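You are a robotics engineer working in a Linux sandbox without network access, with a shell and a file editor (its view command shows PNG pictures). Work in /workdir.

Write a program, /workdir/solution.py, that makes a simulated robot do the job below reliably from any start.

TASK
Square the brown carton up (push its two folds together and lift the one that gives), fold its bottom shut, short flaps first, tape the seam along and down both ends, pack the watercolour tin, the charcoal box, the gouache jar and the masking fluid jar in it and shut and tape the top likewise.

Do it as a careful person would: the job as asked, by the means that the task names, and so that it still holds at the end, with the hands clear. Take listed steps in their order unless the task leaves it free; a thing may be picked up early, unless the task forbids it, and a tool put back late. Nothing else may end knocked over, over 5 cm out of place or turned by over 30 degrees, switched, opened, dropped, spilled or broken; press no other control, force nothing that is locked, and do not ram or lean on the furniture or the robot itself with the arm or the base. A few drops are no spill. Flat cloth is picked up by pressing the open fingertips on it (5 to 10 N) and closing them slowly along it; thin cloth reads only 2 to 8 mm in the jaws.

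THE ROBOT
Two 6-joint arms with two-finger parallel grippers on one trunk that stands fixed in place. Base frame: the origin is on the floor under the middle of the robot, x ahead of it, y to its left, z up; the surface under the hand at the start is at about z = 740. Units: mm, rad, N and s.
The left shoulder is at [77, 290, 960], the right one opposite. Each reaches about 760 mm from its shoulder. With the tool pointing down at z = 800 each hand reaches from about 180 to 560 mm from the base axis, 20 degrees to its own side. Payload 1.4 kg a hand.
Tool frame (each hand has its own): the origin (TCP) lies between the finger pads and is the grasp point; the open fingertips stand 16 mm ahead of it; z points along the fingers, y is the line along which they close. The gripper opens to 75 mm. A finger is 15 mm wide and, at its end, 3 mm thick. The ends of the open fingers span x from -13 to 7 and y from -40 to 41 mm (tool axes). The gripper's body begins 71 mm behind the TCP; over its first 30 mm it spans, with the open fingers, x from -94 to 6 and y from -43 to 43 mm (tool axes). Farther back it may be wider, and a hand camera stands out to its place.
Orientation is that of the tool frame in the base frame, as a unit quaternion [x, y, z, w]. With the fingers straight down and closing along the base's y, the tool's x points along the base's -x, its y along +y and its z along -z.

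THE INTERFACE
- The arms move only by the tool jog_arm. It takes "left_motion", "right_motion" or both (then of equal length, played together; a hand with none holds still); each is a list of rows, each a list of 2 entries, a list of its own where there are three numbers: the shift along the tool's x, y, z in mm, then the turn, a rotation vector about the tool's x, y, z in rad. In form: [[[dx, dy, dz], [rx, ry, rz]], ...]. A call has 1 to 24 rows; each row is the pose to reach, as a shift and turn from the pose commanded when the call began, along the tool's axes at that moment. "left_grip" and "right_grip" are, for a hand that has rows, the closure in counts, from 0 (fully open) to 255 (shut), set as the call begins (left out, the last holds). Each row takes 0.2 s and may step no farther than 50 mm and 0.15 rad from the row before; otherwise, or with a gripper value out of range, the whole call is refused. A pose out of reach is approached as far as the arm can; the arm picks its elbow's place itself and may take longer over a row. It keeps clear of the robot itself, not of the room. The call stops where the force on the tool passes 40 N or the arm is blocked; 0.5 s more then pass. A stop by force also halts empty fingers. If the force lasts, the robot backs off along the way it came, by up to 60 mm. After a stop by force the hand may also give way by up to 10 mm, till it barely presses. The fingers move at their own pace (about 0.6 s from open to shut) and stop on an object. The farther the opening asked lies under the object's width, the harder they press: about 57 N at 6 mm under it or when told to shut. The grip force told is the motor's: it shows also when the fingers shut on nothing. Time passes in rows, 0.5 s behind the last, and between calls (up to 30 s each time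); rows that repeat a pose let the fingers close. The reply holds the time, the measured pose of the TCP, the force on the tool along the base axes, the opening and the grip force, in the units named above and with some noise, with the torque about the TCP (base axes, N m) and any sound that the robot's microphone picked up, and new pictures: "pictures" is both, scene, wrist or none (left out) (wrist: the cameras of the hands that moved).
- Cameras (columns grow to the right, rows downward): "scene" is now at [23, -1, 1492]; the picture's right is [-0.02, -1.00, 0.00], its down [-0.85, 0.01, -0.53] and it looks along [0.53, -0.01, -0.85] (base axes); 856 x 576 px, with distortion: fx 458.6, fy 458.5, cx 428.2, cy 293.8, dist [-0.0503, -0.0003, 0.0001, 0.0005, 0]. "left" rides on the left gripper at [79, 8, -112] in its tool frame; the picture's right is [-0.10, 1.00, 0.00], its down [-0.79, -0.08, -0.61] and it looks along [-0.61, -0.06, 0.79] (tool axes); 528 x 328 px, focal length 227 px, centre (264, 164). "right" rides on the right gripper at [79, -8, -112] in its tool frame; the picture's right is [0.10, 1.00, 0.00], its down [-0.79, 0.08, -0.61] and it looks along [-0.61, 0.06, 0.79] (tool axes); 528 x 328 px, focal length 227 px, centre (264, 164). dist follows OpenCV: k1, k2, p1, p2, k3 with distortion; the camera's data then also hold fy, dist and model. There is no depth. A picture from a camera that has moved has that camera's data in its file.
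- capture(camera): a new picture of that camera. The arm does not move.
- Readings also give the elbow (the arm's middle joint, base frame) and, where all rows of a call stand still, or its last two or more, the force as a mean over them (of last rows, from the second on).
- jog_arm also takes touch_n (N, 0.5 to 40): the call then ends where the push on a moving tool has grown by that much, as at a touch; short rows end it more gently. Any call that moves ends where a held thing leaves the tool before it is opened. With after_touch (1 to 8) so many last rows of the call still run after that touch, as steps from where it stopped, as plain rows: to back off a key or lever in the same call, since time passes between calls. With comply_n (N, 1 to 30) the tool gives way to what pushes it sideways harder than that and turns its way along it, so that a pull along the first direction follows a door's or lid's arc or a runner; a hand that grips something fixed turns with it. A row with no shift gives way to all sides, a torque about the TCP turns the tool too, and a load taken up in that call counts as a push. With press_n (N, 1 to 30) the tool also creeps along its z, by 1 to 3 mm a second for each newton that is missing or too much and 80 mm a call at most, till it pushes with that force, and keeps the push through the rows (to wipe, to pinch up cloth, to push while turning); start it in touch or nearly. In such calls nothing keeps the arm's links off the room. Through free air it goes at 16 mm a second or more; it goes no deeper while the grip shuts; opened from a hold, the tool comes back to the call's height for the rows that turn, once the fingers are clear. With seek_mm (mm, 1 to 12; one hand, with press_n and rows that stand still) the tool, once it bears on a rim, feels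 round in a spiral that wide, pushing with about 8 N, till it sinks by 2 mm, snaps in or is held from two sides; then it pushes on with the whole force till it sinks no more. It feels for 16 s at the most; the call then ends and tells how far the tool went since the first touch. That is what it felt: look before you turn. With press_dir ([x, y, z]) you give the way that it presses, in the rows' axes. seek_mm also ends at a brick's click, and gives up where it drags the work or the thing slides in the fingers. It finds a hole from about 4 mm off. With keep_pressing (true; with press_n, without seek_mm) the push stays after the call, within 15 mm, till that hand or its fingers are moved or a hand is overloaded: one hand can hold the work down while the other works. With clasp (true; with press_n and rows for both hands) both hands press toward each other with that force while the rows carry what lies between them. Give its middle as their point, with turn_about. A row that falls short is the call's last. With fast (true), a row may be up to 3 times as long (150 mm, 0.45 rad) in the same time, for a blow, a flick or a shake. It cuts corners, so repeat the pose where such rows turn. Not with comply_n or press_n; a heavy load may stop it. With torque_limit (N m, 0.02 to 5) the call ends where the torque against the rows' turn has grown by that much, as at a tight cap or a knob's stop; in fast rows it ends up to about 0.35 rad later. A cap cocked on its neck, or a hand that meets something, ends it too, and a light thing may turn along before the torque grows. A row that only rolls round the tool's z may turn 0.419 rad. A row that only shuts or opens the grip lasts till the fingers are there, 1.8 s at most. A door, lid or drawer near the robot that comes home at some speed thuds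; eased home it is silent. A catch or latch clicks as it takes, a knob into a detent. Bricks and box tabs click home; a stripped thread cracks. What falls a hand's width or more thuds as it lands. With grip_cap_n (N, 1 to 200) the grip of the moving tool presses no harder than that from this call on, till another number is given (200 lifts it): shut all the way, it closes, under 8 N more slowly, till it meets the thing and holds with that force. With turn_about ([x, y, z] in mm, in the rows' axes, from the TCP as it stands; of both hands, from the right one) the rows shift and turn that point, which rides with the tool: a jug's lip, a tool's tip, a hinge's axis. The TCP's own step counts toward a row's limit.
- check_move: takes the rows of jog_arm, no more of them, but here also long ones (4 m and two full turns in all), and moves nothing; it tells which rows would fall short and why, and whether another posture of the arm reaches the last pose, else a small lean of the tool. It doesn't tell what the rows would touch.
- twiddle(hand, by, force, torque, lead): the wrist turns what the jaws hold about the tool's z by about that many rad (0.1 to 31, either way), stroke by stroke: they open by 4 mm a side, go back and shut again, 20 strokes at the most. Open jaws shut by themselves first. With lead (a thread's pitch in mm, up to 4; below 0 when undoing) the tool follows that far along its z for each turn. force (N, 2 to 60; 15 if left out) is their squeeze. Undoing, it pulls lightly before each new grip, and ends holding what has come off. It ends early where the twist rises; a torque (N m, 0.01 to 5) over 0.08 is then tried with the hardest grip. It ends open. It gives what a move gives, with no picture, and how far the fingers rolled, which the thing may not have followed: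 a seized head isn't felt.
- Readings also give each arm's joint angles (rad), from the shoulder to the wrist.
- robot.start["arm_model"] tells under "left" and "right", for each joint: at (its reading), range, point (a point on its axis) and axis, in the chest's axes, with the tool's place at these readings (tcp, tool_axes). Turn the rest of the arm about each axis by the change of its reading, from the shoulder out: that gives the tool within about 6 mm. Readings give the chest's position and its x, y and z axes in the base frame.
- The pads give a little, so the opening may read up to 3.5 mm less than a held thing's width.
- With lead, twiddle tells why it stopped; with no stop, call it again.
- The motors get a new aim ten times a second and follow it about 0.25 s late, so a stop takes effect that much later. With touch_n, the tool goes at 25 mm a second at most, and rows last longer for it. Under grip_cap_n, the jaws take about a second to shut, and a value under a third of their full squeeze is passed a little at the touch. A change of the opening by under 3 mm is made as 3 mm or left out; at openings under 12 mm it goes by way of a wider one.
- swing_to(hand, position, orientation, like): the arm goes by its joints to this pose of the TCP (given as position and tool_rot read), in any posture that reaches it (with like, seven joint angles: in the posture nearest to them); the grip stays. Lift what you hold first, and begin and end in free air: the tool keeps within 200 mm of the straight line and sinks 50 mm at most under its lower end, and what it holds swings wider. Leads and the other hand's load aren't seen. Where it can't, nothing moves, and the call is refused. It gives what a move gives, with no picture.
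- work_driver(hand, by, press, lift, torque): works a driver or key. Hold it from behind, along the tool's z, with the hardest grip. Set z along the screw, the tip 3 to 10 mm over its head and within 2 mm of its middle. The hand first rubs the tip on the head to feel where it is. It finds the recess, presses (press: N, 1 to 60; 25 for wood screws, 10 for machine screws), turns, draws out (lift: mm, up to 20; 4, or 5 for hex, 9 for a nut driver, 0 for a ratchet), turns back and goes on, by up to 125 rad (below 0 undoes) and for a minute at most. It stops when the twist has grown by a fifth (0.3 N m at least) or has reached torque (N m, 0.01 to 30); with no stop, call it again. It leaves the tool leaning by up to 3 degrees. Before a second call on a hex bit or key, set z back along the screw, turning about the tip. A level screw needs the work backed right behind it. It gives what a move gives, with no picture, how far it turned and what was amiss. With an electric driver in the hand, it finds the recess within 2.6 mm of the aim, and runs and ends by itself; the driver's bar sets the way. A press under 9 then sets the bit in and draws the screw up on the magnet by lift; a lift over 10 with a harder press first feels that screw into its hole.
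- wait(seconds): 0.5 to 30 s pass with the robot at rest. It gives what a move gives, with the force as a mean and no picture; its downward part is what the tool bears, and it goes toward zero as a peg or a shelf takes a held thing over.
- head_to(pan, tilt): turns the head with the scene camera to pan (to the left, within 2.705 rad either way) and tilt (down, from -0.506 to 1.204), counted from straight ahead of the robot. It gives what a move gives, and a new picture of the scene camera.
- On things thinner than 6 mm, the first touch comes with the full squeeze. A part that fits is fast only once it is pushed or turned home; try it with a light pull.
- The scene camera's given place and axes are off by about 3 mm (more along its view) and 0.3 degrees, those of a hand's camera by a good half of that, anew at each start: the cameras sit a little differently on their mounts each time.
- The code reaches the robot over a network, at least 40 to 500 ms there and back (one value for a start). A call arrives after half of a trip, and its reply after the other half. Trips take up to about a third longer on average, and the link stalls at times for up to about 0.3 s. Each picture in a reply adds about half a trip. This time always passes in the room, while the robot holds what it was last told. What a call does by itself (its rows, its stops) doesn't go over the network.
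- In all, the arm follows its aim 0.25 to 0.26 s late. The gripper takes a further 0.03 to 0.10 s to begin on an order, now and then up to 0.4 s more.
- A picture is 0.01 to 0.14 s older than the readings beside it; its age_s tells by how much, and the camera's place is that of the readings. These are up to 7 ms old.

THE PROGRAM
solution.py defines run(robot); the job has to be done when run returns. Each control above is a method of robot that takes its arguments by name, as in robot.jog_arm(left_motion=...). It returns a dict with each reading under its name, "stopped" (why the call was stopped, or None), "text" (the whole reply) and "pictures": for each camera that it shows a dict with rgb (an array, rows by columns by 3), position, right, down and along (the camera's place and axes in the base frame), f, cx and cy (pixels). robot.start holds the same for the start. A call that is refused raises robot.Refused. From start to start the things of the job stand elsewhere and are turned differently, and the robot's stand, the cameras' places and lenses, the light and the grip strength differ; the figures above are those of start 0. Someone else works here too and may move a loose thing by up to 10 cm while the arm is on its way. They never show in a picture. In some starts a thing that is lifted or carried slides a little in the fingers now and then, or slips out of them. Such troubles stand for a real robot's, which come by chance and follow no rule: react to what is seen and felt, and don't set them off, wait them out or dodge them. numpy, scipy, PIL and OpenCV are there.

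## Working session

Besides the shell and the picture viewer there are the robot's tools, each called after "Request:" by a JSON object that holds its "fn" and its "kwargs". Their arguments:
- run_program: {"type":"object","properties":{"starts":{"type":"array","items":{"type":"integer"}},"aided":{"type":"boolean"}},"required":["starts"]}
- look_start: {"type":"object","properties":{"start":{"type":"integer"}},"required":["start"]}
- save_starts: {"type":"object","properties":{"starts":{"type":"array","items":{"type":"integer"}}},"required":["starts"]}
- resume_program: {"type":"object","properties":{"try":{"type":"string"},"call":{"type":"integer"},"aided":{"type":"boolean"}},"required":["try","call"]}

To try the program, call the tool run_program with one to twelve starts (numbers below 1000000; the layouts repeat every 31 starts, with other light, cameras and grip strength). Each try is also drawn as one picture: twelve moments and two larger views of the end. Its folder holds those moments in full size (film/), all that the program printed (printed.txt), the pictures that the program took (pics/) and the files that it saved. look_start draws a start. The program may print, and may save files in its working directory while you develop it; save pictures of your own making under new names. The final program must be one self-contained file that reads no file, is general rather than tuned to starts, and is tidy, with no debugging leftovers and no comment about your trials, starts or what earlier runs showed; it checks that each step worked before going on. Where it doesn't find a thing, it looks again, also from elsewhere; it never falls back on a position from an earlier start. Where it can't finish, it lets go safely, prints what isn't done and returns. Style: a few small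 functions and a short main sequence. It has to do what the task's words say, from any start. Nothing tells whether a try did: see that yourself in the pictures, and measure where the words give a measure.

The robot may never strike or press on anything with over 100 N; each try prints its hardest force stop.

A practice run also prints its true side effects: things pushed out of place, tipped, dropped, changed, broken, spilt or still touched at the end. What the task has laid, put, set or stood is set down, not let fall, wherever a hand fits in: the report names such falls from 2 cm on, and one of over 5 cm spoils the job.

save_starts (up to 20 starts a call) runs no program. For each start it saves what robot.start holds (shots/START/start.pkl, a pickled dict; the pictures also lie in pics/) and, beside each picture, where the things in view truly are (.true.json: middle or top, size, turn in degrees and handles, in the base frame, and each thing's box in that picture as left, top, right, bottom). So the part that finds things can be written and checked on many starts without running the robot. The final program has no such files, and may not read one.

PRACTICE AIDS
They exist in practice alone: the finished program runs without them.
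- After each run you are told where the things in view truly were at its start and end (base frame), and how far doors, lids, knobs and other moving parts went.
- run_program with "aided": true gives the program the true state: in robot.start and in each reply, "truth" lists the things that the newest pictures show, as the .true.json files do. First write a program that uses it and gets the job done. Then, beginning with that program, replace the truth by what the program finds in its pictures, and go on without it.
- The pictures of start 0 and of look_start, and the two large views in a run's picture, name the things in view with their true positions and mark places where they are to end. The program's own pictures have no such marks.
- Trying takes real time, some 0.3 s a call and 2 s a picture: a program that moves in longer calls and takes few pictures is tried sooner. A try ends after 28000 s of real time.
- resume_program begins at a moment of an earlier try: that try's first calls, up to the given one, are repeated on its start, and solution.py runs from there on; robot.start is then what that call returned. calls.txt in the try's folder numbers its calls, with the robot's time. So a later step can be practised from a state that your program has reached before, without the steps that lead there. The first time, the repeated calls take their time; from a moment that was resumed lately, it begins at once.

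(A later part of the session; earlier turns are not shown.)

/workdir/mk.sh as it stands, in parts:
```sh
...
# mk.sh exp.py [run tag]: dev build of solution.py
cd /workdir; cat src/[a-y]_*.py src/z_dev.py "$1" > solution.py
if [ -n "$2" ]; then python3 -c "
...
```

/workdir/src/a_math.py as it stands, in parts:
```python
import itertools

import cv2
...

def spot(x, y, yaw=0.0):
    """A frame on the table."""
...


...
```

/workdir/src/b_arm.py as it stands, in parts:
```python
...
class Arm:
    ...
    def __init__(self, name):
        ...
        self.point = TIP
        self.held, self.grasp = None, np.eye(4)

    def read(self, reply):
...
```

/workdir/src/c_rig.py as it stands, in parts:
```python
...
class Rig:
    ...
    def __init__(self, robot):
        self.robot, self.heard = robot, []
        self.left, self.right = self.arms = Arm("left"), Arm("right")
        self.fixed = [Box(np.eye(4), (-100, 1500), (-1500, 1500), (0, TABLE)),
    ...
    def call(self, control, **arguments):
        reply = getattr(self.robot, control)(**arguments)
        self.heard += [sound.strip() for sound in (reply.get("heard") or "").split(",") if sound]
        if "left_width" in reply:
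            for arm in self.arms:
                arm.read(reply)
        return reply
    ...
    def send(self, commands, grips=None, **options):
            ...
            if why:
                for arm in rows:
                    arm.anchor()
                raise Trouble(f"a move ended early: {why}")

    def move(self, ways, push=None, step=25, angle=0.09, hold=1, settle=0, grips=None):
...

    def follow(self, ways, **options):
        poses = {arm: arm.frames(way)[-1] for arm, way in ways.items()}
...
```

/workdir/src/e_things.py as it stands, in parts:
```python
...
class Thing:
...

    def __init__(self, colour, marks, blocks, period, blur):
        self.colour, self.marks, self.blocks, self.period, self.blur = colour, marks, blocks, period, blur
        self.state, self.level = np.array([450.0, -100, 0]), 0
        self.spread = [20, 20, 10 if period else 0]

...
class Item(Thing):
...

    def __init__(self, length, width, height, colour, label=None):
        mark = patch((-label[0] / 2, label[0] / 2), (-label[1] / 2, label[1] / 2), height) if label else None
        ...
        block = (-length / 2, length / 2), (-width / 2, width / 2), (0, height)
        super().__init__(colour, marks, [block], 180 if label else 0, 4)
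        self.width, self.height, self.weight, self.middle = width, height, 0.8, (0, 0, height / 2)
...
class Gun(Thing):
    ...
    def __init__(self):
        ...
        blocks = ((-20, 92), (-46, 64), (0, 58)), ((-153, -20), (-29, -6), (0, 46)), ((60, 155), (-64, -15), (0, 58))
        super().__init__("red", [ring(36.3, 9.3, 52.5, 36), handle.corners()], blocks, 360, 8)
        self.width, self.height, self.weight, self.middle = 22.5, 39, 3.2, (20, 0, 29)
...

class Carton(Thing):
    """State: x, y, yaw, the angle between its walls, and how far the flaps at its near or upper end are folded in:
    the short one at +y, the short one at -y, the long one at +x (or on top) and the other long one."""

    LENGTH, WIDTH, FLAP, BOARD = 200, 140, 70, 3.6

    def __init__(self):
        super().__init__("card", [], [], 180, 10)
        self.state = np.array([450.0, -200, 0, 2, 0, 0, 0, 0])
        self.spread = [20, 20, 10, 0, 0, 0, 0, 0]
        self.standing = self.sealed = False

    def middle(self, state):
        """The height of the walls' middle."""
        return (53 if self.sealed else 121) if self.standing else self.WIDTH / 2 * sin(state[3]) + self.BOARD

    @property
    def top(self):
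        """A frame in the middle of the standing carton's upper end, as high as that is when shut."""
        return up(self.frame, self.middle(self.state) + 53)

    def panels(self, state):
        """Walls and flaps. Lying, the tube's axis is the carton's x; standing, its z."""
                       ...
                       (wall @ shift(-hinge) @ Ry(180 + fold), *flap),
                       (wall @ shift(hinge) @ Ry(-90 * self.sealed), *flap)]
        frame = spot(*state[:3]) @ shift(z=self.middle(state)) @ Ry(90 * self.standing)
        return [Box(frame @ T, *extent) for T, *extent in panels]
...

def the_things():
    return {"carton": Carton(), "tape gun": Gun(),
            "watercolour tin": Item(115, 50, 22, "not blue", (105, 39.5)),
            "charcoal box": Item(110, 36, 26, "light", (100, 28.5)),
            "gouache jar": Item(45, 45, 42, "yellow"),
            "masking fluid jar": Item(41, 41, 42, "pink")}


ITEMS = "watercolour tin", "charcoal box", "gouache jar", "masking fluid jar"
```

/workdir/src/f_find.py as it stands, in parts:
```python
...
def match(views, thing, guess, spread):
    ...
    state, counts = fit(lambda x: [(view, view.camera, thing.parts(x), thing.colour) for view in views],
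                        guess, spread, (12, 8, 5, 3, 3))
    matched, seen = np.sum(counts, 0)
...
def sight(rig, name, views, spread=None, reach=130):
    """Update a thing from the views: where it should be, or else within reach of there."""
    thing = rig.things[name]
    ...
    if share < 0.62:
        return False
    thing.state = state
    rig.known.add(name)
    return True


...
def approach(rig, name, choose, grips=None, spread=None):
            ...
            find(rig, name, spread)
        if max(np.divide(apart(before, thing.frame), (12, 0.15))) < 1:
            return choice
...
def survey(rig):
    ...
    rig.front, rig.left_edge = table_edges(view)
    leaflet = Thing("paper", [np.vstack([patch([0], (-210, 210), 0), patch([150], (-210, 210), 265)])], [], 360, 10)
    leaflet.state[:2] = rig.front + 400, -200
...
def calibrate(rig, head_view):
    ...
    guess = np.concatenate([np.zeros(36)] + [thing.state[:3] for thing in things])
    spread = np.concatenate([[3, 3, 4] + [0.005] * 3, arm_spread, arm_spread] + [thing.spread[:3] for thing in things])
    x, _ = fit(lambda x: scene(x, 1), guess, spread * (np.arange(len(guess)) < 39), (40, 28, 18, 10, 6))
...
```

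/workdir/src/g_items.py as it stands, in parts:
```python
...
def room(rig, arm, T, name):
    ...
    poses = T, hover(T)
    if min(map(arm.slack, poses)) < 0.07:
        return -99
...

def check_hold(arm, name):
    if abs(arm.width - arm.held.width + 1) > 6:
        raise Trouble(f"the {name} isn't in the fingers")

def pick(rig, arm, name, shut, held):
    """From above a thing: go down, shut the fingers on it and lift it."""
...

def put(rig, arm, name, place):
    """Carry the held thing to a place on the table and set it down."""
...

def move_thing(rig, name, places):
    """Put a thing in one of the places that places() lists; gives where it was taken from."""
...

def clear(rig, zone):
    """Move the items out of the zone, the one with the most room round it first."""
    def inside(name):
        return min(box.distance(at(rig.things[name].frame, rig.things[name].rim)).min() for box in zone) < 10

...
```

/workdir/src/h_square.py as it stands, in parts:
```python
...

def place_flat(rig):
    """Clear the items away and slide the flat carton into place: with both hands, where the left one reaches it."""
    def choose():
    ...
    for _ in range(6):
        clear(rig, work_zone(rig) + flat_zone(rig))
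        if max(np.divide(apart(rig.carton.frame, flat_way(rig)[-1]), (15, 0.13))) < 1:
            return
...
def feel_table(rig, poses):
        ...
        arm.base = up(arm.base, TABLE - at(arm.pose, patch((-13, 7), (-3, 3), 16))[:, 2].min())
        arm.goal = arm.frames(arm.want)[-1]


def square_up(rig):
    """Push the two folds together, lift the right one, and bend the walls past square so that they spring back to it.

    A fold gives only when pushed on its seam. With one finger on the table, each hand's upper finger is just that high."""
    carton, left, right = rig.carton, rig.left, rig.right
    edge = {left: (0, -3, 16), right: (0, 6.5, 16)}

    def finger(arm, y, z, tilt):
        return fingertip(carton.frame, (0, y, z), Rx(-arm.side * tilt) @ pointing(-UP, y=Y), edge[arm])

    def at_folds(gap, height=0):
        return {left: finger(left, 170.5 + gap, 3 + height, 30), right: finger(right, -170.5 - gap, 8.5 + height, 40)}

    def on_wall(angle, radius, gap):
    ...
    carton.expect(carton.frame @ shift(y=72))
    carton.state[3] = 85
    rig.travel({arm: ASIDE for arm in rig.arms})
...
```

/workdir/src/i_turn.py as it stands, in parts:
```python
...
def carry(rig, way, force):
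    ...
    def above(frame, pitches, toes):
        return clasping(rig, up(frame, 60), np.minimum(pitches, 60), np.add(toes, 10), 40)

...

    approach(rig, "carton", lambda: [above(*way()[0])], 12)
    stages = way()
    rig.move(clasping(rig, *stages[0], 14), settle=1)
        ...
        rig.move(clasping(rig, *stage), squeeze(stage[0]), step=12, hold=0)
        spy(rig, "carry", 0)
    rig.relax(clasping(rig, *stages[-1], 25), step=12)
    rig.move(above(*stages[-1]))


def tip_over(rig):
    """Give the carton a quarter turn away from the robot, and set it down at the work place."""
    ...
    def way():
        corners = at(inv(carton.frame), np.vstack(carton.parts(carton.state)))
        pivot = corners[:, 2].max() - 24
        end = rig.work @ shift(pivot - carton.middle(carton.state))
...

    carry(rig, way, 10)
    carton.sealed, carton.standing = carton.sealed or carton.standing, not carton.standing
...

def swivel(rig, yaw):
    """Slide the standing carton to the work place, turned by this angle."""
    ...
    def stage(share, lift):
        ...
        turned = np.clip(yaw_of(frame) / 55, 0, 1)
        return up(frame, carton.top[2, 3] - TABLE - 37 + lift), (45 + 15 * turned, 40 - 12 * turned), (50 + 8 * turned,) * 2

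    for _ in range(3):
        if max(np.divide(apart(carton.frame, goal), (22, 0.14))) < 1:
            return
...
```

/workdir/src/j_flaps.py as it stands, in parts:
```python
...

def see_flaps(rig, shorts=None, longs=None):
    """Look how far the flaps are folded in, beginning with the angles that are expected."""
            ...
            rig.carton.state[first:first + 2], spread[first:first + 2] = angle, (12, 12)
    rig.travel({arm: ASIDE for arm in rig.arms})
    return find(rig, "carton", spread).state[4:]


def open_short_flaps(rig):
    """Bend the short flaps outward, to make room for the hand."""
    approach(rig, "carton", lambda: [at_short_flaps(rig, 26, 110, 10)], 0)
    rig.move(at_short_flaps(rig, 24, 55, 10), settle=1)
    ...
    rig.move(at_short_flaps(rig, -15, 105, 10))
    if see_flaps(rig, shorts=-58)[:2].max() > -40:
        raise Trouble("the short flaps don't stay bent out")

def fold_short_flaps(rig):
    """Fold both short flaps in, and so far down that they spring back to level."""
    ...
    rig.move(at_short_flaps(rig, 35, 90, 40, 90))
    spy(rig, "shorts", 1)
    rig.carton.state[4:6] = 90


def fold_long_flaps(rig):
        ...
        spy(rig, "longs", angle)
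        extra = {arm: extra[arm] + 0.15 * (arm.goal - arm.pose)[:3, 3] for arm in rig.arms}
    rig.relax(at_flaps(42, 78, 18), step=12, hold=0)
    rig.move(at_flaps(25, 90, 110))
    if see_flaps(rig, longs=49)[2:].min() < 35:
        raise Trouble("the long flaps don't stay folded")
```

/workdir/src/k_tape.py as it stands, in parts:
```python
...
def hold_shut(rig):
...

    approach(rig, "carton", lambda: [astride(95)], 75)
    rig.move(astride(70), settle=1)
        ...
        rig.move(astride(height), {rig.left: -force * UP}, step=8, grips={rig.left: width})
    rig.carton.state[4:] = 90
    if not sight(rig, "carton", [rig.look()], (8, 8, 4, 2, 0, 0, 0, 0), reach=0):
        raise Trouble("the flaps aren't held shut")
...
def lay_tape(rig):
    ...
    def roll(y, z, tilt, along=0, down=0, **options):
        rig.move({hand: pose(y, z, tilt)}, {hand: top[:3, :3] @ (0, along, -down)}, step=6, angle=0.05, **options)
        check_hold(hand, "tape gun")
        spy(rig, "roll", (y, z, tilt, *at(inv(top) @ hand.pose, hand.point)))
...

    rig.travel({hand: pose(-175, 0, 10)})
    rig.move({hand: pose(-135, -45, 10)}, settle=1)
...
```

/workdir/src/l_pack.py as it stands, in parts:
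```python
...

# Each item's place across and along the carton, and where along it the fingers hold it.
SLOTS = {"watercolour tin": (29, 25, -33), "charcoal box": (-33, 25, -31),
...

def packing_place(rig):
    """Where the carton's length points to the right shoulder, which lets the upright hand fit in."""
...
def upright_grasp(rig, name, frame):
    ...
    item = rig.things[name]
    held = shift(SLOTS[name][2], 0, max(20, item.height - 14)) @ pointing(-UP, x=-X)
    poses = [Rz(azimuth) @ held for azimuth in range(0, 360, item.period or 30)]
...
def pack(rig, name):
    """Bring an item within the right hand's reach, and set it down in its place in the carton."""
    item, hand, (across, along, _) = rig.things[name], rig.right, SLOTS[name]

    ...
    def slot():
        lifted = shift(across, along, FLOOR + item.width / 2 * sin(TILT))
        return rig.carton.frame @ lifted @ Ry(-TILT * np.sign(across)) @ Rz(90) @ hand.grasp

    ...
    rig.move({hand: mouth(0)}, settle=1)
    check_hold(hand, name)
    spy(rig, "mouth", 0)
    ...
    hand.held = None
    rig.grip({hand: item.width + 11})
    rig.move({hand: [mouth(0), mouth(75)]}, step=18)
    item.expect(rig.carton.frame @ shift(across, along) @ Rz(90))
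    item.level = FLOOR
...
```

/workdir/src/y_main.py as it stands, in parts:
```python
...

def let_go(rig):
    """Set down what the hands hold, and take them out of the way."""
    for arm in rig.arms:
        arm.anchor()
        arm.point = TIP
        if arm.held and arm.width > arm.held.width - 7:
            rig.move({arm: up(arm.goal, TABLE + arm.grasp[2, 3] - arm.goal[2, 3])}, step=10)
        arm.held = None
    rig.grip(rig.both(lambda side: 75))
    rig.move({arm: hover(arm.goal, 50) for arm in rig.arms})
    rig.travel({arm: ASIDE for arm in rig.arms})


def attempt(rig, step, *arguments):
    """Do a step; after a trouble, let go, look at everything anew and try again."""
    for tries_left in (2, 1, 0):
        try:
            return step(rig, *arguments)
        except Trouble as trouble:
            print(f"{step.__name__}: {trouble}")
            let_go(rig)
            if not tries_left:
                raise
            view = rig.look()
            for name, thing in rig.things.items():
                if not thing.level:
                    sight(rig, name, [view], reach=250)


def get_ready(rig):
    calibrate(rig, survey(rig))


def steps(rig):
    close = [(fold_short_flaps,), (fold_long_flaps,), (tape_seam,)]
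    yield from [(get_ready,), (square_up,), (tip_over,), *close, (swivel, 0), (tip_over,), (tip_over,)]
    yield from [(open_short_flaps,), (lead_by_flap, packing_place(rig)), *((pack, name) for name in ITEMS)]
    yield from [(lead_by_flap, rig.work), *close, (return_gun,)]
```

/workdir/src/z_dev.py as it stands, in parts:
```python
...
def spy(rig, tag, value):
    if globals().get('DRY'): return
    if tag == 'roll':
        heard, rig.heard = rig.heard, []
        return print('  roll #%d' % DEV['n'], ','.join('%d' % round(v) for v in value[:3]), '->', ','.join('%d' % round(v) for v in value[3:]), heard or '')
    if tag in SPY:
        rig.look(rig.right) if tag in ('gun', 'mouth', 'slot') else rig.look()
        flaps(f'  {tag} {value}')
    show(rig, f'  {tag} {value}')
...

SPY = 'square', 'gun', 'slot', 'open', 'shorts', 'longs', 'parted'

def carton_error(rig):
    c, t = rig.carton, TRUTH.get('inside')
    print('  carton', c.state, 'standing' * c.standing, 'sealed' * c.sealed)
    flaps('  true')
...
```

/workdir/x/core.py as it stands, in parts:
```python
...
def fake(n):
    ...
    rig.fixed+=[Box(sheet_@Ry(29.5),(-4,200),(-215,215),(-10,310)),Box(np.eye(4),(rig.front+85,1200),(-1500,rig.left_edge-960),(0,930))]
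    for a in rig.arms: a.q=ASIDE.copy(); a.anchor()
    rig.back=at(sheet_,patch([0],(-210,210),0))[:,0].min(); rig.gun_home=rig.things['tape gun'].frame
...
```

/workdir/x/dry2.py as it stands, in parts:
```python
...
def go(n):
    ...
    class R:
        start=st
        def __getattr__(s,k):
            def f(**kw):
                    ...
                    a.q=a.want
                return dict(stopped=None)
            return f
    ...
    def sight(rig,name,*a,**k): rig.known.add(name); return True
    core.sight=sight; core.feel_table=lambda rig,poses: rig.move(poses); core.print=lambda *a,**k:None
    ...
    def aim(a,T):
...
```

```bash
cd /workdir; cp -r src /tmp/src_073; python3 - <<'E'
def sub(p,*pairs):
    s=open('src/'+p).read()
    for a,b in zip(pairs[::2],pairs[1::2]):
        if isinstance(a,tuple):
            i=s.index(a[0]); j=s.index(a[1],i+1) if a[1] else len(s); s=s[:i]+b+s[j:]
        else:
            assert s.count(a)==1,(p,a,s.count(a)); s=s.replace(a,b)
    open('src/'+p,'w').write(s)
open('x/ed.py','w').write('''def sub(p,*pairs):
    s=open('/workdir/src/'+p).read()
    for a,b in zip(pairs[::2],pairs[1::2]):
        if isinstance(a,tuple):
            i=s.index(a[0]); j=s.index(a[1],i+1) if a[1] else len(s); s=s[:i]+b+s[j:]
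        else:
            assert s.count(a)==1,(p,a,s.count(a)); s=s.replace(a,b)
    open('/workdir/src/'+p,'w').write(s)
''')
sub('a_math.py','import itertools\n','import collections\nimport itertools\n')
sub('b_arm.py','        self.held, self.grasp = None, np.eye(4)\n','        self.held, self.grasp, self.barred = None, np.eye(4), []\n')
sub('c_rig.py',
'        self.robot, self.heard = robot, []\n','        self.robot, self.heard, self.rips = robot, [], collections.Counter()\n',
'''        reply = getattr(self.robot, control)(**arguments)
''','''        try:
            reply = getattr(self.robot, control)(**arguments)
        except self.robot.Refused as refusal:
            raise Trouble(f"a call was refused: {refusal}") from None
''',
'''                for arm in rows:
                    arm.anchor()
''','''                for arm in rows:
                    arm.barred += [arm.goal] * ("left the tool" not in why)
                    arm.anchor()
''',
'''    def follow(self''','''    def stand_aside(self):
        if any(np.abs(arm.want - ASIDE).max() > 0.05 for arm in self.arms):
            self.travel({arm: ASIDE for arm in self.arms})

    def follow(self''')
sub('e_things.py',
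('class Carton','    def panels'),'''class Carton(Thing):
    """State: x, y, yaw and its shape. That is the angle between its walls; how far the flaps at its near or upper end
    are folded in (the short ones at +y and -y, the long one at +x or on top, the other long one); and the quarter
    turns that it has been tipped: 0 it lies, 1 its bottom is up, 2 it lies taped, 3 it stands on its bottom."""

    LENGTH, WIDTH, FLAP, BOARD = 200, 140, 70, 3.6

    def __init__(self):
        super().__init__("card", [], [], 180, 10)
        self.state = np.array([450.0, -200, 0, 2, 0, 0, 0, 0, 0])

    def middle(self, state):
        """The height of the walls' middle."""
        return {1: 121, 3: 53}.get(state[8], self.WIDTH / 2 * sin(state[3]) + self.BOARD)

    @property
    def top(self):
        """A frame in the middle of the standing carton's upper end, as high as that is when shut."""
        return up(self.frame, self.middle(self.state) + 53)

''',
'Ry(-90 * self.sealed)','Ry(-90 * (state[8] > 1))','Ry(90 * self.standing)','Ry(state[8] % 2 * 90)',
'self.spread = [20, 20, 10 if period else 0]','self.spread = 20, 20, 10 if period else 0')
sub('f_find.py',
'guess, spread, (12, 8, 5, 3, 3))','guess, np.pad(spread, (0, len(guess) - len(spread))), (12, 8, 5, 3, 3))',
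'''where it should be, or else within reach of there."""''','''where it should be, or else within reach of there. Tells how well it matches."""''',
'''        return False
    thing.state = state
    rig.known.add(name)
    return True
''','''        return 0
    thing.state = state
    rig.known.add(name)
    return share


def refresh(rig):
    """Look whether anything on the table has moved."""
    view = rig.look()
    for name, thing in rig.things.items():
        if name != "carton" and not thing.level:
            sight(rig, name, [view])


def judge(rig, *shapes):
    """Find the carton, and tell which of the shapes fits it best; the first is the likeliest."""
    rig.stand_aside()
    carton, view, place, results = rig.carton, rig.look(), rig.carton.state[:3], []
    for shape in shapes:
        carton.state = np.r_[place, shape]
        share = sight(rig, "carton", [view], (20, 20, 10, 6 * (shape[0] > 10)), reach=250)
        results.append((share * (1 if results else 1.04), carton.state))
        spy(rig, "judge", (share, *carton.state))
    best = int(np.argmax([share for share, _ in results]))
    share, carton.state = results[best]
    if not share:
        find(rig, "carton")
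    return best
''',
'''        rig.travel({arm: ASIDE for arm in rig.arms})
        if not sight(rig, name, [rig.look()], spread, reach=600)''','''        rig.stand_aside()
        if not sight(rig, name, [rig.look()], spread, reach=600)''',
'''    rig.travel({arm: ASIDE for arm in rig.arms})
    rig.call("head_to"''','''    rig.stand_aside()
    rig.call("head_to"''',
'[thing.spread[:3] for thing in things]','[thing.spread for thing in things]',
'''        arm.goal = arm.frames(arm.want)[-1]
    for i''','''        arm.goal = arm.frames(arm.want)[-1]
    rig.fixed[1].span[0, 1] = 165 + max(0, *(arm.base[0, 3] for arm in rig.arms))
    for i''')
sub('g_items.py',
'''    if min(map(arm.slack, poses)) < 0.07:''','''    if min(map(arm.slack, poses)) < 0.07 or any(near(P, B, 30, 0.3) for B in arm.barred for P in poses):''',
('def check_hold','def pick'),'''def holds(arm):
    return abs(arm.width - arm.held.width + 1) < 6


def check_hold(arm):
    if not holds(arm):
        raise Trouble(f"the {arm.held.name} isn't in the fingers")


''',
'''    check_hold(arm, name)
    rig.known.discard''','''    check_hold(arm)
    rig.known.discard''',
('def put','def move_thing'),'''def put(rig, arm, place):
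    """Carry the held thing to a place on the table and set it down."""
    thing, T = arm.held, place @ arm.grasp
    rig.travel({arm: hover(T, 35)}, settle=1)
    check_hold(arm)
    rig.move({arm: T}, step=10)
    arm.held = None
    thing.expect(place)
    rig.known.add(thing.name)
    rig.move({arm: up(T, -1.5)})
    rig.grip({arm: 75})
    rig.move({arm: hover(T)})


''','put(rig, arm, name, place)','put(rig, arm, place)',
'def clear(rig, zone):','def clear(rig, zone, margin):','for box in zone) < 10','for box in zone) < margin')
sub('a_math.py','def spot(','''def near(A, B, distance, angle):
    return max(np.divide(apart(A, B), (distance, angle))) < 1


def spot(''')
sub('f_find.py','max(np.divide(apart(before, thing.frame), (12, 0.15))) < 1','near(before, thing.frame, 12, 0.15)')
sub('e_things.py',
'''    def __init__(self, colour, marks, blocks, period, blur):
        self.colour, self.marks, self.blocks, self.period, self.blur = colour, marks, blocks, period, blur
''','''    def __init__(self, name, colour, marks, blocks, period, blur):
        self.name, self.colour, self.marks, self.blocks = name, colour, marks, blocks
        self.period, self.blur = period, blur
''','def __init__(self, length, width','def __init__(self, name, length, width','__init__(colour, marks, [block]','__init__(name, colour, marks, [block]',
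'__init__("red"','__init__("tape gun", "red"','__init__("card"','__init__("carton", "card"',
('def the_things','ITEMS ='),'''def the_things():
    things = (Carton(), Gun(), Item("watercolour tin", 115, 50, 22, "not blue", (105, 39.5)),
              Item("charcoal box", 110, 36, 26, "light", (100, 28.5)),
              Item("gouache jar", 45, 45, 42, "yellow"), Item("masking fluid jar", 41, 41, 42, "pink"))
    return {thing.name: thing for thing in things}


''')
sub('f_find.py','Thing("paper"','Thing("leaflet", "paper"')
sub('h_square.py','clear(rig, work_zone(rig) + flat_zone(rig))','clear(rig, work_zone(rig) + flat_zone(rig), 10)',
'max(np.divide(apart(rig.carton.frame, flat_way(rig)[-1]), (15, 0.13))) < 1','near(rig.carton.frame, flat_way(rig)[-1], 15, 0.13)',
'def square_up(rig):','def open_up(rig):','    place_flat(rig)\n    approach','    approach',
('    carton.state[3] = 85',None),'''

def square_up(rig):
    for _ in range(3):
        shape = judge(rig, *((angle, 0, 0, 0, 0, 0) for angle in (2, 85, 60, 40, 22)))
        if rig.carton.state[3] > 72:
            return
        if shape:
            break
        place_flat(rig)
        open_up(rig)
    raise Trouble("the carton isn't square")
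''')
sub('i_turn.py',
'''    approach(rig, "carton", lambda: [above(*way()[0])], 12)
''','''    clear(rig, work_zone(rig), 0)
    approach(rig, "carton", lambda: [above(*way()[0])], 12)
''',
'''        spy(rig, "carry", 0)
''','''        spy(rig, "carry", 0)
        if np.linalg.norm(at(rig.left.pose, TIP) - at(rig.right.pose, TIP)) < 180:
            raise Trouble("the carton has slipped from between the hands")
''',
'def tip_over(rig):','def tip_over(rig, turns):','max() - 24','max() - 37',
('    carry(rig, way, 10)','def swivel'),'''    shapes = [(88, 0, 0, 0, 0, turns), (88, *[90 * (turns == 2)] * 4, turns - 1)]
    for _ in range(3):
        if judge(rig, *shapes) == 0:
            return
        carry(rig, way, 10)
        carton.expect(rig.work)
    raise Trouble("the carton can't be tipped over")


''',
'''        return up(frame, carton.top[2, 3] - TABLE - 37 + lift), (45 + 15 * turned, 40 - 12 * turned), (50 + 8 * turned,) * 2
''','''        pitches = 45 + (40 if carton.state[8] == 3 else 15) * turned, 40 - 12 * turned
        return up(frame, carton.top[2, 3] - TABLE - 37 + lift), pitches, (50 + 8 * turned,) * 2
''',
'np.minimum(pitches, 60)','np.where(np.greater(pitches, 90), 60, pitches)')
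s=open('src/i_turn.py').read().replace('max(np.divide(apart(carton.frame, goal), (22, 0.14))) < 1','near(carton.frame, goal, 22, 0.14)'); open('src/i_turn.py','w').write(s)
sub('j_flaps.py',
('def see_flaps','def open_short_flaps'),'''def check_flaps(rig, first, wanted, before):
    """Look whether a pair of flaps stands at the wanted angle, and neither as it did before."""
    shapes = np.tile(rig.carton.state[3:], (4, 1))
    shapes[:, first - 3:first - 1] = list(itertools.product((wanted, before), repeat=2))
    if judge(rig, *shapes):
        raise Trouble("a flap doesn't stay as it was bent")


''',
('    if see_flaps(rig, shorts=-58)','def fold_short_flaps'),'    check_flaps(rig, 4, -57, 0)\n\n\n',
'''    spy(rig, "shorts", 1)
    rig.carton.state[4:6] = 90
''','''    spy(rig, "shorts", 1)
    check_flaps(rig, 4, 92, -57)
''',
('        extra = {arm: extra[arm] + 0.15',None),'''        extra = {arm: extra[arm] + 0.15 * (arm.goal - arm.pose)[:3, 3] for arm in rig.arms}
        if max(apart(arm.pose, arm.goal)[0] for arm in rig.arms) > 28:
            raise Trouble("the long flaps jam")
    if max(abs(arm.pose[2, 3] - arm.goal[2, 3]) for arm in rig.arms) > 12:
        raise Trouble("the long flaps don't go down")
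    rig.relax(at_flaps(42, 78, 18), step=12, hold=0)
    rig.move(at_flaps(25, 90, 110))
    check_flaps(rig, 6, 50, 0)


def fold_flaps(rig):
    shape = rig.carton.state[3:]
    if judge(rig, *(np.r_[shape[:3], far, close, shape[5]] for far, close in ((0, 0), (50, 50), (50, 0), (0, 50)))) == 0:
        fold_short_flaps(rig)
    fold_long_flaps(rig)
''')
sub('k_tape.py','rig.carton.state[4:] = 90','rig.carton.state[6:8] = 90','(8, 8, 4, 2, 0, 0, 0, 0), reach=0):','(8, 8, 4, 2), reach=0) or rig.left.pose[2, 3] > rig.left.goal[2, 3] + 12:',
'''    approach(rig, "carton", lambda: [astride(95)], 75)''','''    rig.carton.state[6:8] = 90 if rig.rips[rig.carton.state[8], "seam"] > 2 else 50
    approach(rig, "carton", lambda: [astride(95)], 75)''',
'check_hold(hand, "tape gun")','check_hold(hand)',
('    rig.travel({hand: pose(-175, 0, 10)})',None),'''    def first_end(extra):
        rig.move({hand: pose(-135, -45, 10)}, {hand: np.zeros(3)}, settle=1)
        roll(-114, -45, 10, 1)
        roll(-114, -45, 10, 5 + extra, hold=3)
        roll(-114, -16, 10, 4 + extra)

    def seam(extra):
        if extra:
            rig.relax({hand: [pose(90, 30, -56), pose(-15, 30, -10), pose(-104, 30, 5)]})
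        roll(-104, 13, 5)
        roll(-101, 12, 5, 0, 4 + extra)
        roll(-15, 12, -10, 0.5, 4 + extra)
        if not extra:
            hold_aside(rig)
        roll(50, 12, -30, 0.5, 4 + extra)
        roll(90, 12, -56, 0.5, 3.5 + extra)

    def last_end(extra):
        roll(114, -5, -56, -5 - extra, hold=2)
        for z in (-16, -27, -38, -48):
            roll(114, z, -56, -5 - extra)
        roll(114, -8, -56, -3)

    def cover(stretch, rips):
        """Roll over a stretch, harder each time, till all its tape has been heard coming off the roll."""
        key = rig.carton.state[8], stretch.__name__
        for extra in (0, 1.5, 3):
            rig.heard.clear()
            try:
                stretch(extra)
            finally:
                rig.rips[key] += rig.heard.count("rip")
            if rig.rips[key] >= rips - (extra > 0) * (rips > 1):
                return
            if rig.rips[key] < rips - 6:
                break
        raise Trouble("the tape doesn't stick")

    rig.travel({hand: pose(-175, 0, 10)})
    cover(first_end, 2)
    for z in range(-8, 25, 4):
        if roll(-114, z, 10, 1.2)[1] > -109:
            break
    cover(seam, 10)
    for y in range(94, 135, 4):
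        if roll(y, 12, -56, 0.5, 1.5)[2] < 8:
            break
    roll(y, -1, -56)
    roll(114, -5, -56, -1)
    cover(last_end, 1)
    roll(135, -20, -56)
    rig.move({hand: [pose(140, 50, -25), pose(-100, 80, 0)]})
    spy(rig, "parted", 0)


def tape_seam(rig):
    swivel(rig, 55)
    take_gun(rig)
    hold_shut(rig)
    lay_tape(rig)
    rig.relax({rig.left: up(rig.left.goal, 60)})
    put(rig, rig.right, rig.gun.frame)
    rig.right.point = TIP
    check_flaps(rig, 6, 90, 50)


def return_gun(rig):
    move_thing(rig, "tape gun", lambda: [(0, rig.gun_home)])
    rig.stand_aside()
    if not near(find(rig, "tape gun").frame, rig.gun_home, 25, 0.3):
        raise Trouble("the tape gun isn't back in its place")
''')
sub('l_pack.py',
('# Each item','def packing_place'),'''# Each item's place across the carton, its height, where along it the fingers hold it, and the hand's tilt.
# The jars stand on the flat things, since the short flaps sweep the carton's ends.
SLOTS = {"watercolour tin": (31, 8, -10, 16), "charcoal box": (-34, 8, -10, 16),
         "gouache jar": (31, 30, 0, 12), "masking fluid jar": (-33, 34, 0, 12)}


''',
'max(20, item.height - 14)','max(20, item.height - 4)',
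'(across, along, _) =','(across, level, _, tilt) =',
'''shift(across, along, FLOOR + item.width / 2 * sin(TILT))''','shift(across, 0, level + item.width / 2 * sin(tilt))',
'Ry(-TILT *','Ry(-tilt *','check_hold(hand, name)','check_hold(hand)','item.width + 11','item.width + 9',
('    item.expect(rig.carton.frame',None),'''    item.expect(rig.carton.frame @ shift(across) @ Rz(90))
    item.level = level
    rig.known.add(name)
    seen = sight(rig, name, [rig.look(hand), rig.look()], reach=0)
    rig.known.discard(name)
    spy(rig, "packed", seen)
''')
sub('y_main.py',('def let_go','def get_ready'),'''def let_go(rig):
    """Lift the hands clear, put back what they hold, and take them out of the way."""
    for arm in rig.arms:
        arm.anchor()
        arm.point = TIP
        arm.held = arm.held if arm.held and holds(arm) else None
        if not arm.held and 1 < arm.width < 60:
            rig.grip({arm: arm.width + 10})
    for arm in rig.arms:
        rises = [up(arm.goal @ shift(z=-back), max(30, 935 - arm.goal[2, 3]) * share)
                 for share in (1, 0.6, 0.3) for back in (0, 30)]
        rig.move({arm: next((T for T in rises if arm.slack(T) > 0), arm.goal)}, step=15)
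    for arm in rig.arms:
        if arm.held:
            rig.travel({rig.other(arm): ASIDE})
            put(rig, arm, arm.held.frame)
    rig.stand_aside()


def attempt(rig, step, *arguments):
    """Do a step; after a trouble, let go, look at everything anew and try again."""
    for tries_left in (3, 2, 1, 0):
        try:
            if tries_left < 3:
                let_go(rig)
            if rig.work is not None:
                refresh(rig)
            return step(rig, *arguments)
        except Trouble as trouble:
            print(f"{step.__name__}: {trouble}")
            if not tries_left:
                raise


''',
('def steps',None),'''def steps(rig):
    close = [(fold_flaps,), (tape_seam,)]
    yield from [(get_ready,), (square_up,), (tip_over, 1), *close, (swivel, 0), (tip_over, 2), (tip_over, 3)]
    yield from [(open_short_flaps,), (lead_by_flap, packing_place(rig)), *((pack, name) for name in ITEMS)]
    yield from [(lead_by_flap, rig.work), *close, (return_gun,)]
''')
sub('z_dev.py',"""        heard, rig.heard = rig.heard, []
""","""        heard = DEV['last'].get('heard')
""","""    if tag == 'roll':""","""    if tag == 'judge': return print('   judge %.2f' % value[0], ','.join('%d' % round(v) for v in value[1:]))
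    if tag == 'roll':""",", 'standing' * c.standing, 'sealed' * c.sealed","",
"SPY = 'square', 'gun', 'slot', 'open', 'shorts', 'longs', 'parted'","SPY = 'gun', 'slot', 'shorts', 'parted'",
"        rig.look(rig.right) if tag in ('gun', 'mouth', 'slot') else rig.look()\n        flaps(f'  {tag} {value}')","        rig.look(rig.right) if tag in ('gun', 'mouth', 'slot') else rig.look()\n    if tag in SPY + ('square', 'longs'): flaps(f'  {tag} {value}')")
E
python3 - <<'E'
p='/workdir/x/dry2.py'; s=open(p).read()
s=s.replace("    core.sight=sight;","""    def judge(rig,*shapes):
        fr=sys._getframe(1); k=fr.f_code.co_name; i=0
        if k in('square_up','tip_over'): i=(fr.f_locals['_']>0)==(k=='square_up')
        rig.stand_aside(); rig.carton.state=np.r_[rig.carton.state[:3],shapes[int(i)]]; return int(i)
    core.judge=judge; core.sight=sight;""")
s=s.replace("                return dict(stopped=None)","                return dict(stopped=None,heard='rip, rip, rip')").replace("        start=st\n","        start=st; Refused=ZeroDivisionError\n")
s=s.replace("'roll','shear')","'roll','shear','stand_aside','first_end','seam','last_end','cover')")
open(p,'w').write(s)
p='/workdir/x/core.py'; s=open(p).read()
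s=s.replace("    for a in rig.arms: a.q=ASIDE","    rig.fixed[1].span[0,1]=180\n    for a in rig.arms: a.q=ASIDE")
open(p,'w').write(s)
E
time bash x/dryall.sh
```

```text
0 t=1041 cpu 31 4 carry l trunk (4, [341, 0, 885]); 5 carry l trunk (4, [341, 0, 885]); 12 travel r slack (0.02, [410, -187, 984]); 12 pack r slack (0.02, [410, -187, 984]); 13 travel r slack (0.01, [408, -180, 988]); 13 pack r slack (0.01, [408, -180, 988]); 16 carry l trunk (-5, [331, -7, 819]); 
1 t=979 cpu 25 4 carry l trunk (4, [341, 27, 885]); 5 carry l trunk (4, [341, 27, 885]); 12 travel r slack (0.02, [410, -187, 984]); 12 pack r slack (0.02, [410, -187, 984]); 13 travel r slack (0.01, [408, -180, 988]); 13 pack r slack (0.01, [408, -180, 988]); 16 carry l trunk (-5, [331, 19, 819]); 
2 t=955 cpu 25 4 carry l trunk (4, [341, -28, 885]); 5 carry l trunk (4, [341, -28, 885]); 12 travel r slack (0.02, [410, -187, 984]); 12 pack r slack (0.02, [410, -187, 984]); 13 travel r slack (0.01, [408, -180, 988]); 13 pack r slack (0.01, [408, -180, 988]); 16 carry l trunk (-5, [331, -36, 819]); 16 lay_tape r leaflet (1, [
3 t=11 cpu 12 FAIL 1 ('no hand can move the watercolour tin', ['square_up', 'place_flat', 'clear', 'attempt', 'move_thing', 'approach', 'choose', 'best_move'])
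4 t=990 cpu 25 4 carry l trunk (4, [341, -28, 885]); 5 carry l trunk (4, [341, -28, 885]); 12 travel r slack (0.02, [410, -187, 984]); 12 pack r slack (0.02, [410, -187, 984]); 13 travel r slack (0.01, [408, -180, 988]); 13 pack r slack (0.01, [408, -180, 988]); 16 carry l trunk (-5, [331, -36, 819]); 
5 t=974 cpu 28 4 carry l trunk (4, [341, -28, 885]); 5 carry l trunk (4, [341, -28, 885]); 12 travel r slack (0.02, [410, -187, 984]); 12 pack r slack (0.02, [410, -187, 984]); 13 travel r slack (0.01, [408, -180, 988]); 13 pack r slack (0.01, [408, -180, 988]); 16 carry l trunk (-5, [331, -36, 819]); 
6 t=982 cpu 26 4 carry l trunk (4, [341, -4, 885]); 5 carry l trunk (4, [341, -4, 885]); 12 travel r slack (0.02, [410, -187, 984]); 12 pack r slack (0.02, [410, -187, 984]); 13 travel r slack (0.01, [408, -180, 988]); 13 pack r slack (0.01, [408, -180, 988]); 16 carry l trunk (-5, [331, -12, 819]); 
7 t=990 cpu 25 4 carry l trunk (4, [341, -28, 885]); 5 carry l trunk (4, [341, -28, 885]); 12 travel r slack (0.02, [410, -187, 984]); 12 pack r slack (0.02, [410, -187, 984]); 13 travel r slack (0.01, [408, -180, 988]); 13 pack r slack (0.01, [408, -180, 988]); 16 carry l trunk (-5, [331, -36, 819]); 
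8 t=689 cpu 22 FAIL 12 ("the right hand can't reach [ 456. -187.  985.]", ['pack', 'approach', 'travel'])
9 t=967 cpu 26 4 carry l trunk (4, [341, 46, 885]); 5 carry l trunk (4, [341, 46, 885]); 12 travel r slack (0.02, [410, -187, 984]); 12 pack r slack (0.02, [410, -187, 984]); 13 travel r slack (0.01, [408, -180, 988]); 13 pack r slack (0.01, [408, -180, 988]); 16 carry l trunk (-5, [331, 38, 819]); 
10 t=974 cpu 22 4 carry l trunk (4, [341, 8, 885]); 5 carry l trunk (4, [341, 8, 885]); 12 travel r slack (0.02, [410, -187, 984]); 12 pack r slack (0.02, [410, -187, 984]); 13 travel r slack (0.01, [408, -180, 988]); 13 pack r slack (0.01, [408, -180, 988]); 16 carry l trunk (-5, [331, 0, 819]); 
11 t=504 cpu 11 FAIL 10 ("the watercolour tin can't be slid within reach", ['pack', 'approach', 'choose', 'move_thing', 'pull_near', 'approach', 'choose'])
12 t=958 cpu 20 1 <lambda> r tape  (-3, [410, -391, 764]); 1 open_up r tape  (-3, [410, -388, 761]); 4 carry l trunk (4, [341, -28, 885]); 5 carry l trunk (4, [341, -28, 885]); 12 travel r slack (0.02, [410, -187, 984]); 12 pack r slack (0.02, [410, -187, 984]); 13 travel r slack (0.01, [408, -180, 988]); 13 pack r slack (0.01, 
13 t=984 cpu 26 4 carry l trunk (4, [341, -28, 885]); 5 carry l trunk (4, [341, -28, 885]); 12 travel r slack (0.02, [410, -187, 984]); 12 pack r slack (0.02, [410, -187, 984]); 13 travel r slack (0.01, [408, -180, 988]); 13 pack r slack (0.01, [408, -180, 988]); 16 carry l trunk (-5, [331, -36, 819]); 
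14 t=984 cpu 24 4 carry l trunk (4, [341, 5, 885]); 5 carry l trunk (4, [341, 5, 885]); 12 travel r slack (0.02, [410, -187, 984]); 12 pack r slack (0.02, [410, -187, 984]); 13 travel r slack (0.01, [408, -180, 988]); 13 pack r slack (0.01, [408, -180, 988]); 16 carry l trunk (-5, [331, -2, 819]); 
15 t=1020 cpu 25 4 carry l trunk (4, [341, -28, 885]); 5 carry l trunk (4, [341, -28, 885]); 12 travel r slack (0.02, [410, -187, 984]); 12 pack r slack (0.02, [410, -187, 984]); 13 travel r slack (0.01, [408, -180, 988]); 13 pack r slack (0.01, [408, -180, 988]); 16 carry l trunk (-5, [331, -36, 819]); 
16 t=654 cpu 19 FAIL 12 ("the right hand can't reach [ 456. -187.  985.]", ['pack', 'approach', 'travel'])
17 t=1028 cpu 30 4 carry l trunk (4, [341, 7, 885]); 5 carry l trunk (4, [341, 7, 885]); 12 travel r slack (0.02, [410, -187, 984]); 12 pack r slack (0.02, [410, -187, 984]); 13 travel r slack (0.01, [408, -180, 988]); 13 pack r slack (0.01, [408, -180, 988]); 16 carry l trunk (-5, [331, 0, 819]); 
18 t=653 cpu 19 FAIL 12 ("the right hand can't reach [ 456. -187.  985.]", ['pack', 'approach', 'travel'])
19 t=989 cpu 29 4 carry l trunk (4, [341, 56, 885]); 5 carry l trunk (4, [341, 56, 885]); 12 travel r slack (0.02, [410, -187, 984]); 12 pack r slack (0.02, [410, -187, 984]); 13 travel r slack (0.01, [408, -180, 988]); 13 pack r slack (0.01, [408, -180, 988]); 16 carry l trunk (-5, [331, 48, 819]); 
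20 t=1013 cpu 28 4 carry l trunk (4, [341, -28, 885]); 5 carry l trunk (4, [341, -28, 885]); 12 travel r slack (0.02, [410, -187, 984]); 12 pack r slack (0.02, [410, -187, 984]); 13 travel r slack (0.01, [408, -180, 988]); 13 pack r slack (0.01, [408, -180, 988]); 16 carry l trunk (-5, [331, -36, 819]); 
21 t=1012 cpu 29 4 carry l trunk (4, [341, 56, 885]); 5 carry l trunk (4, [341, 56, 885]); 12 travel r slack (0.02, [410, -187, 984]); 12 pack r slack (0.02, [410, -187, 984]); 13 travel r slack (0.01, [408, -180, 988]); 13 pack r slack (0.01, [408, -180, 988]); 16 carry l trunk (-5, [331, 48, 819]); 
22 t=708 cpu 22 FAIL 12 ("the right hand can't reach [ 456. -187.  985.]", ['pack', 'approach', 'travel'])
23 t=669 cpu 19 FAIL 12 ("the right hand can't reach [ 456. -187.  985.]", ['pack', 'approach', 'travel'])
24 t=982 cpu 25 4 carry l trunk (4, [341, -23, 885]); 5 carry l trunk (4, [341, -23, 885]); 12 travel r slack (0.02, [410, -187, 984]); 12 pack r slack (0.02, [410, -187, 984]); 13 travel r slack (0.01, [408, -180, 988]); 13 pack r slack (0.01, [408, -180, 988]); 16 carry l trunk (-5, [331, -31, 819]); 
25 t=954 cpu 24 4 carry l trunk (4, [341, -23, 885]); 5 carry l trunk (4, [341, -23, 885]); 12 travel r slack (0.02, [410, -187, 984]); 12 pack r slack (0.02, [410, -187, 984]); 13 travel r slack (0.01, [408, -180, 988]); 13 pack r slack (0.01, [408, -180, 988]); 16 carry l trunk (-5, [331, -31, 819]); 
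26 t=1001 cpu 28 4 carry l trunk (4, [341, 56, 885]); 5 carry l trunk (4, [341, 56, 885]); 12 travel r slack (0.02, [410, -187, 984]); 12 pack r slack (0.02, [410, -187, 984]); 13 travel r slack (0.01, [408, -180, 988]); 13 pack r slack (0.01, [408, -180, 988]); 16 carry l trunk (-5, [331, 48, 819]); 
27 t=607 cpu 16 FAIL 12 ("the right hand can't reach [ 456. -187.  985.]", ['pack', 'approach', 'travel'])
28 t=1012 cpu 26 4 carry l trunk (4, [341, 26, 885]); 5 carry l trunk (4, [341, 26, 885]); 12 travel r slack (0.02, [410, -187, 984]); 12 pack r slack (0.02, [410, -187, 984]); 13 travel r slack (0.01, [408, -180, 988]); 13 pack r slack (0.01, [408, -180, 988]); 16 carry l trunk (-5, [331, 18, 819]); 
29 t=982 cpu 28 4 carry l trunk (4, [341, -23, 885]); 5 carry l trunk (4, [341, -23, 885]); 12 travel r slack (0.02, [410, -187, 984]); 12 pack r slack (0.02, [410, -187, 984]); 13 travel r slack (0.01, [408, -180, 988]); 13 pack r slack (0.01, [408, -180, 988]); 16 carry l trunk (-5, [331, -31, 819]); 
30 t=641 cpu 18 FAIL 12 ("the right hand can't reach [ 456. -187.  985.]", ['pack', 'approach', 'travel'])
real	6m28.710s
user	12m8.646s
sys	0m5.715s
```

```bash
cd /workdir; grep -l check_move x/*.py; cat x/t4.py | head -30; cd x; rm -f a.png; cat > lay2.py <<'E'
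from core import *
def pic(rig,zone,extra=()):
    im=np.full((560,760,3),255,np.uint8); P=lambda p:np.int32(np.c_[(380-p[:,1])*0.75,(900-p[:,0])*0.75])
    def box(b,c,t=1): cv2.polylines(im,[cv2.convexHull(P(b.corners()))],True,c,t)
    for b in zone: box(b,(200,200,255))
    for b in rig.fixed[1:]: box(b,(120,120,120))
    cv2.polylines(im,[P(np.array([[rig.front,-700],[rig.front,rig.left_edge],[900,rig.left_edge]],float))],False,(0,0,0),2)
    for k,c in zip(rig.things,((150,90,30),(255,0,0),(0,0,255),(0,0,0),(200,200,0),(255,0,200))):
        for b in rig.things[k].boxes(): box(b,c,2)
    for s in (1,-1):
        for r in (470,600,650): cv2.circle(im,tuple(P(np.array([[60,300.*s]]))[0]),int(r*.75),(0,200,0),1)
    return im
if __name__=='__main__':
    ims=[]
    for n in sys.argv[1:]:
        rig=fake(int(n)); ims.append(pic(rig,work_zone(rig)+flat_zone(rig))); cv2.putText(ims[-1],n,(10,30),0,1,(0,0,0),2)
    sheet(ims,2,scale=.8)
E
python3 lay2.py 3 8 11 16
```

```text
x/x3.py
from core import *
rig=fake(1)
for toe in (48,55,62):
  for z in (150,100):
    for y in (-40,-70,-95,-160):
      o=''
      for d in (10,20,30,60,85,95,105):
        xs=[x for x in range(250,620,5) if all(a.slack(T)>.05 for a,T in clasping(rig,up(spot(x,y),z),(d,d),(toe,toe)).items())]
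        o+=f' d{d}:{xs[0]}-{xs[-1]}' if xs else f' d{d}:-'
      print(toe,z,y,o)
for d in (20,30,60,95,105): print(d,[a.solve(T).round(2) for a,T in clasping(rig,up(spot(420,-70),140),(d,d),(48,48)).items()])
```

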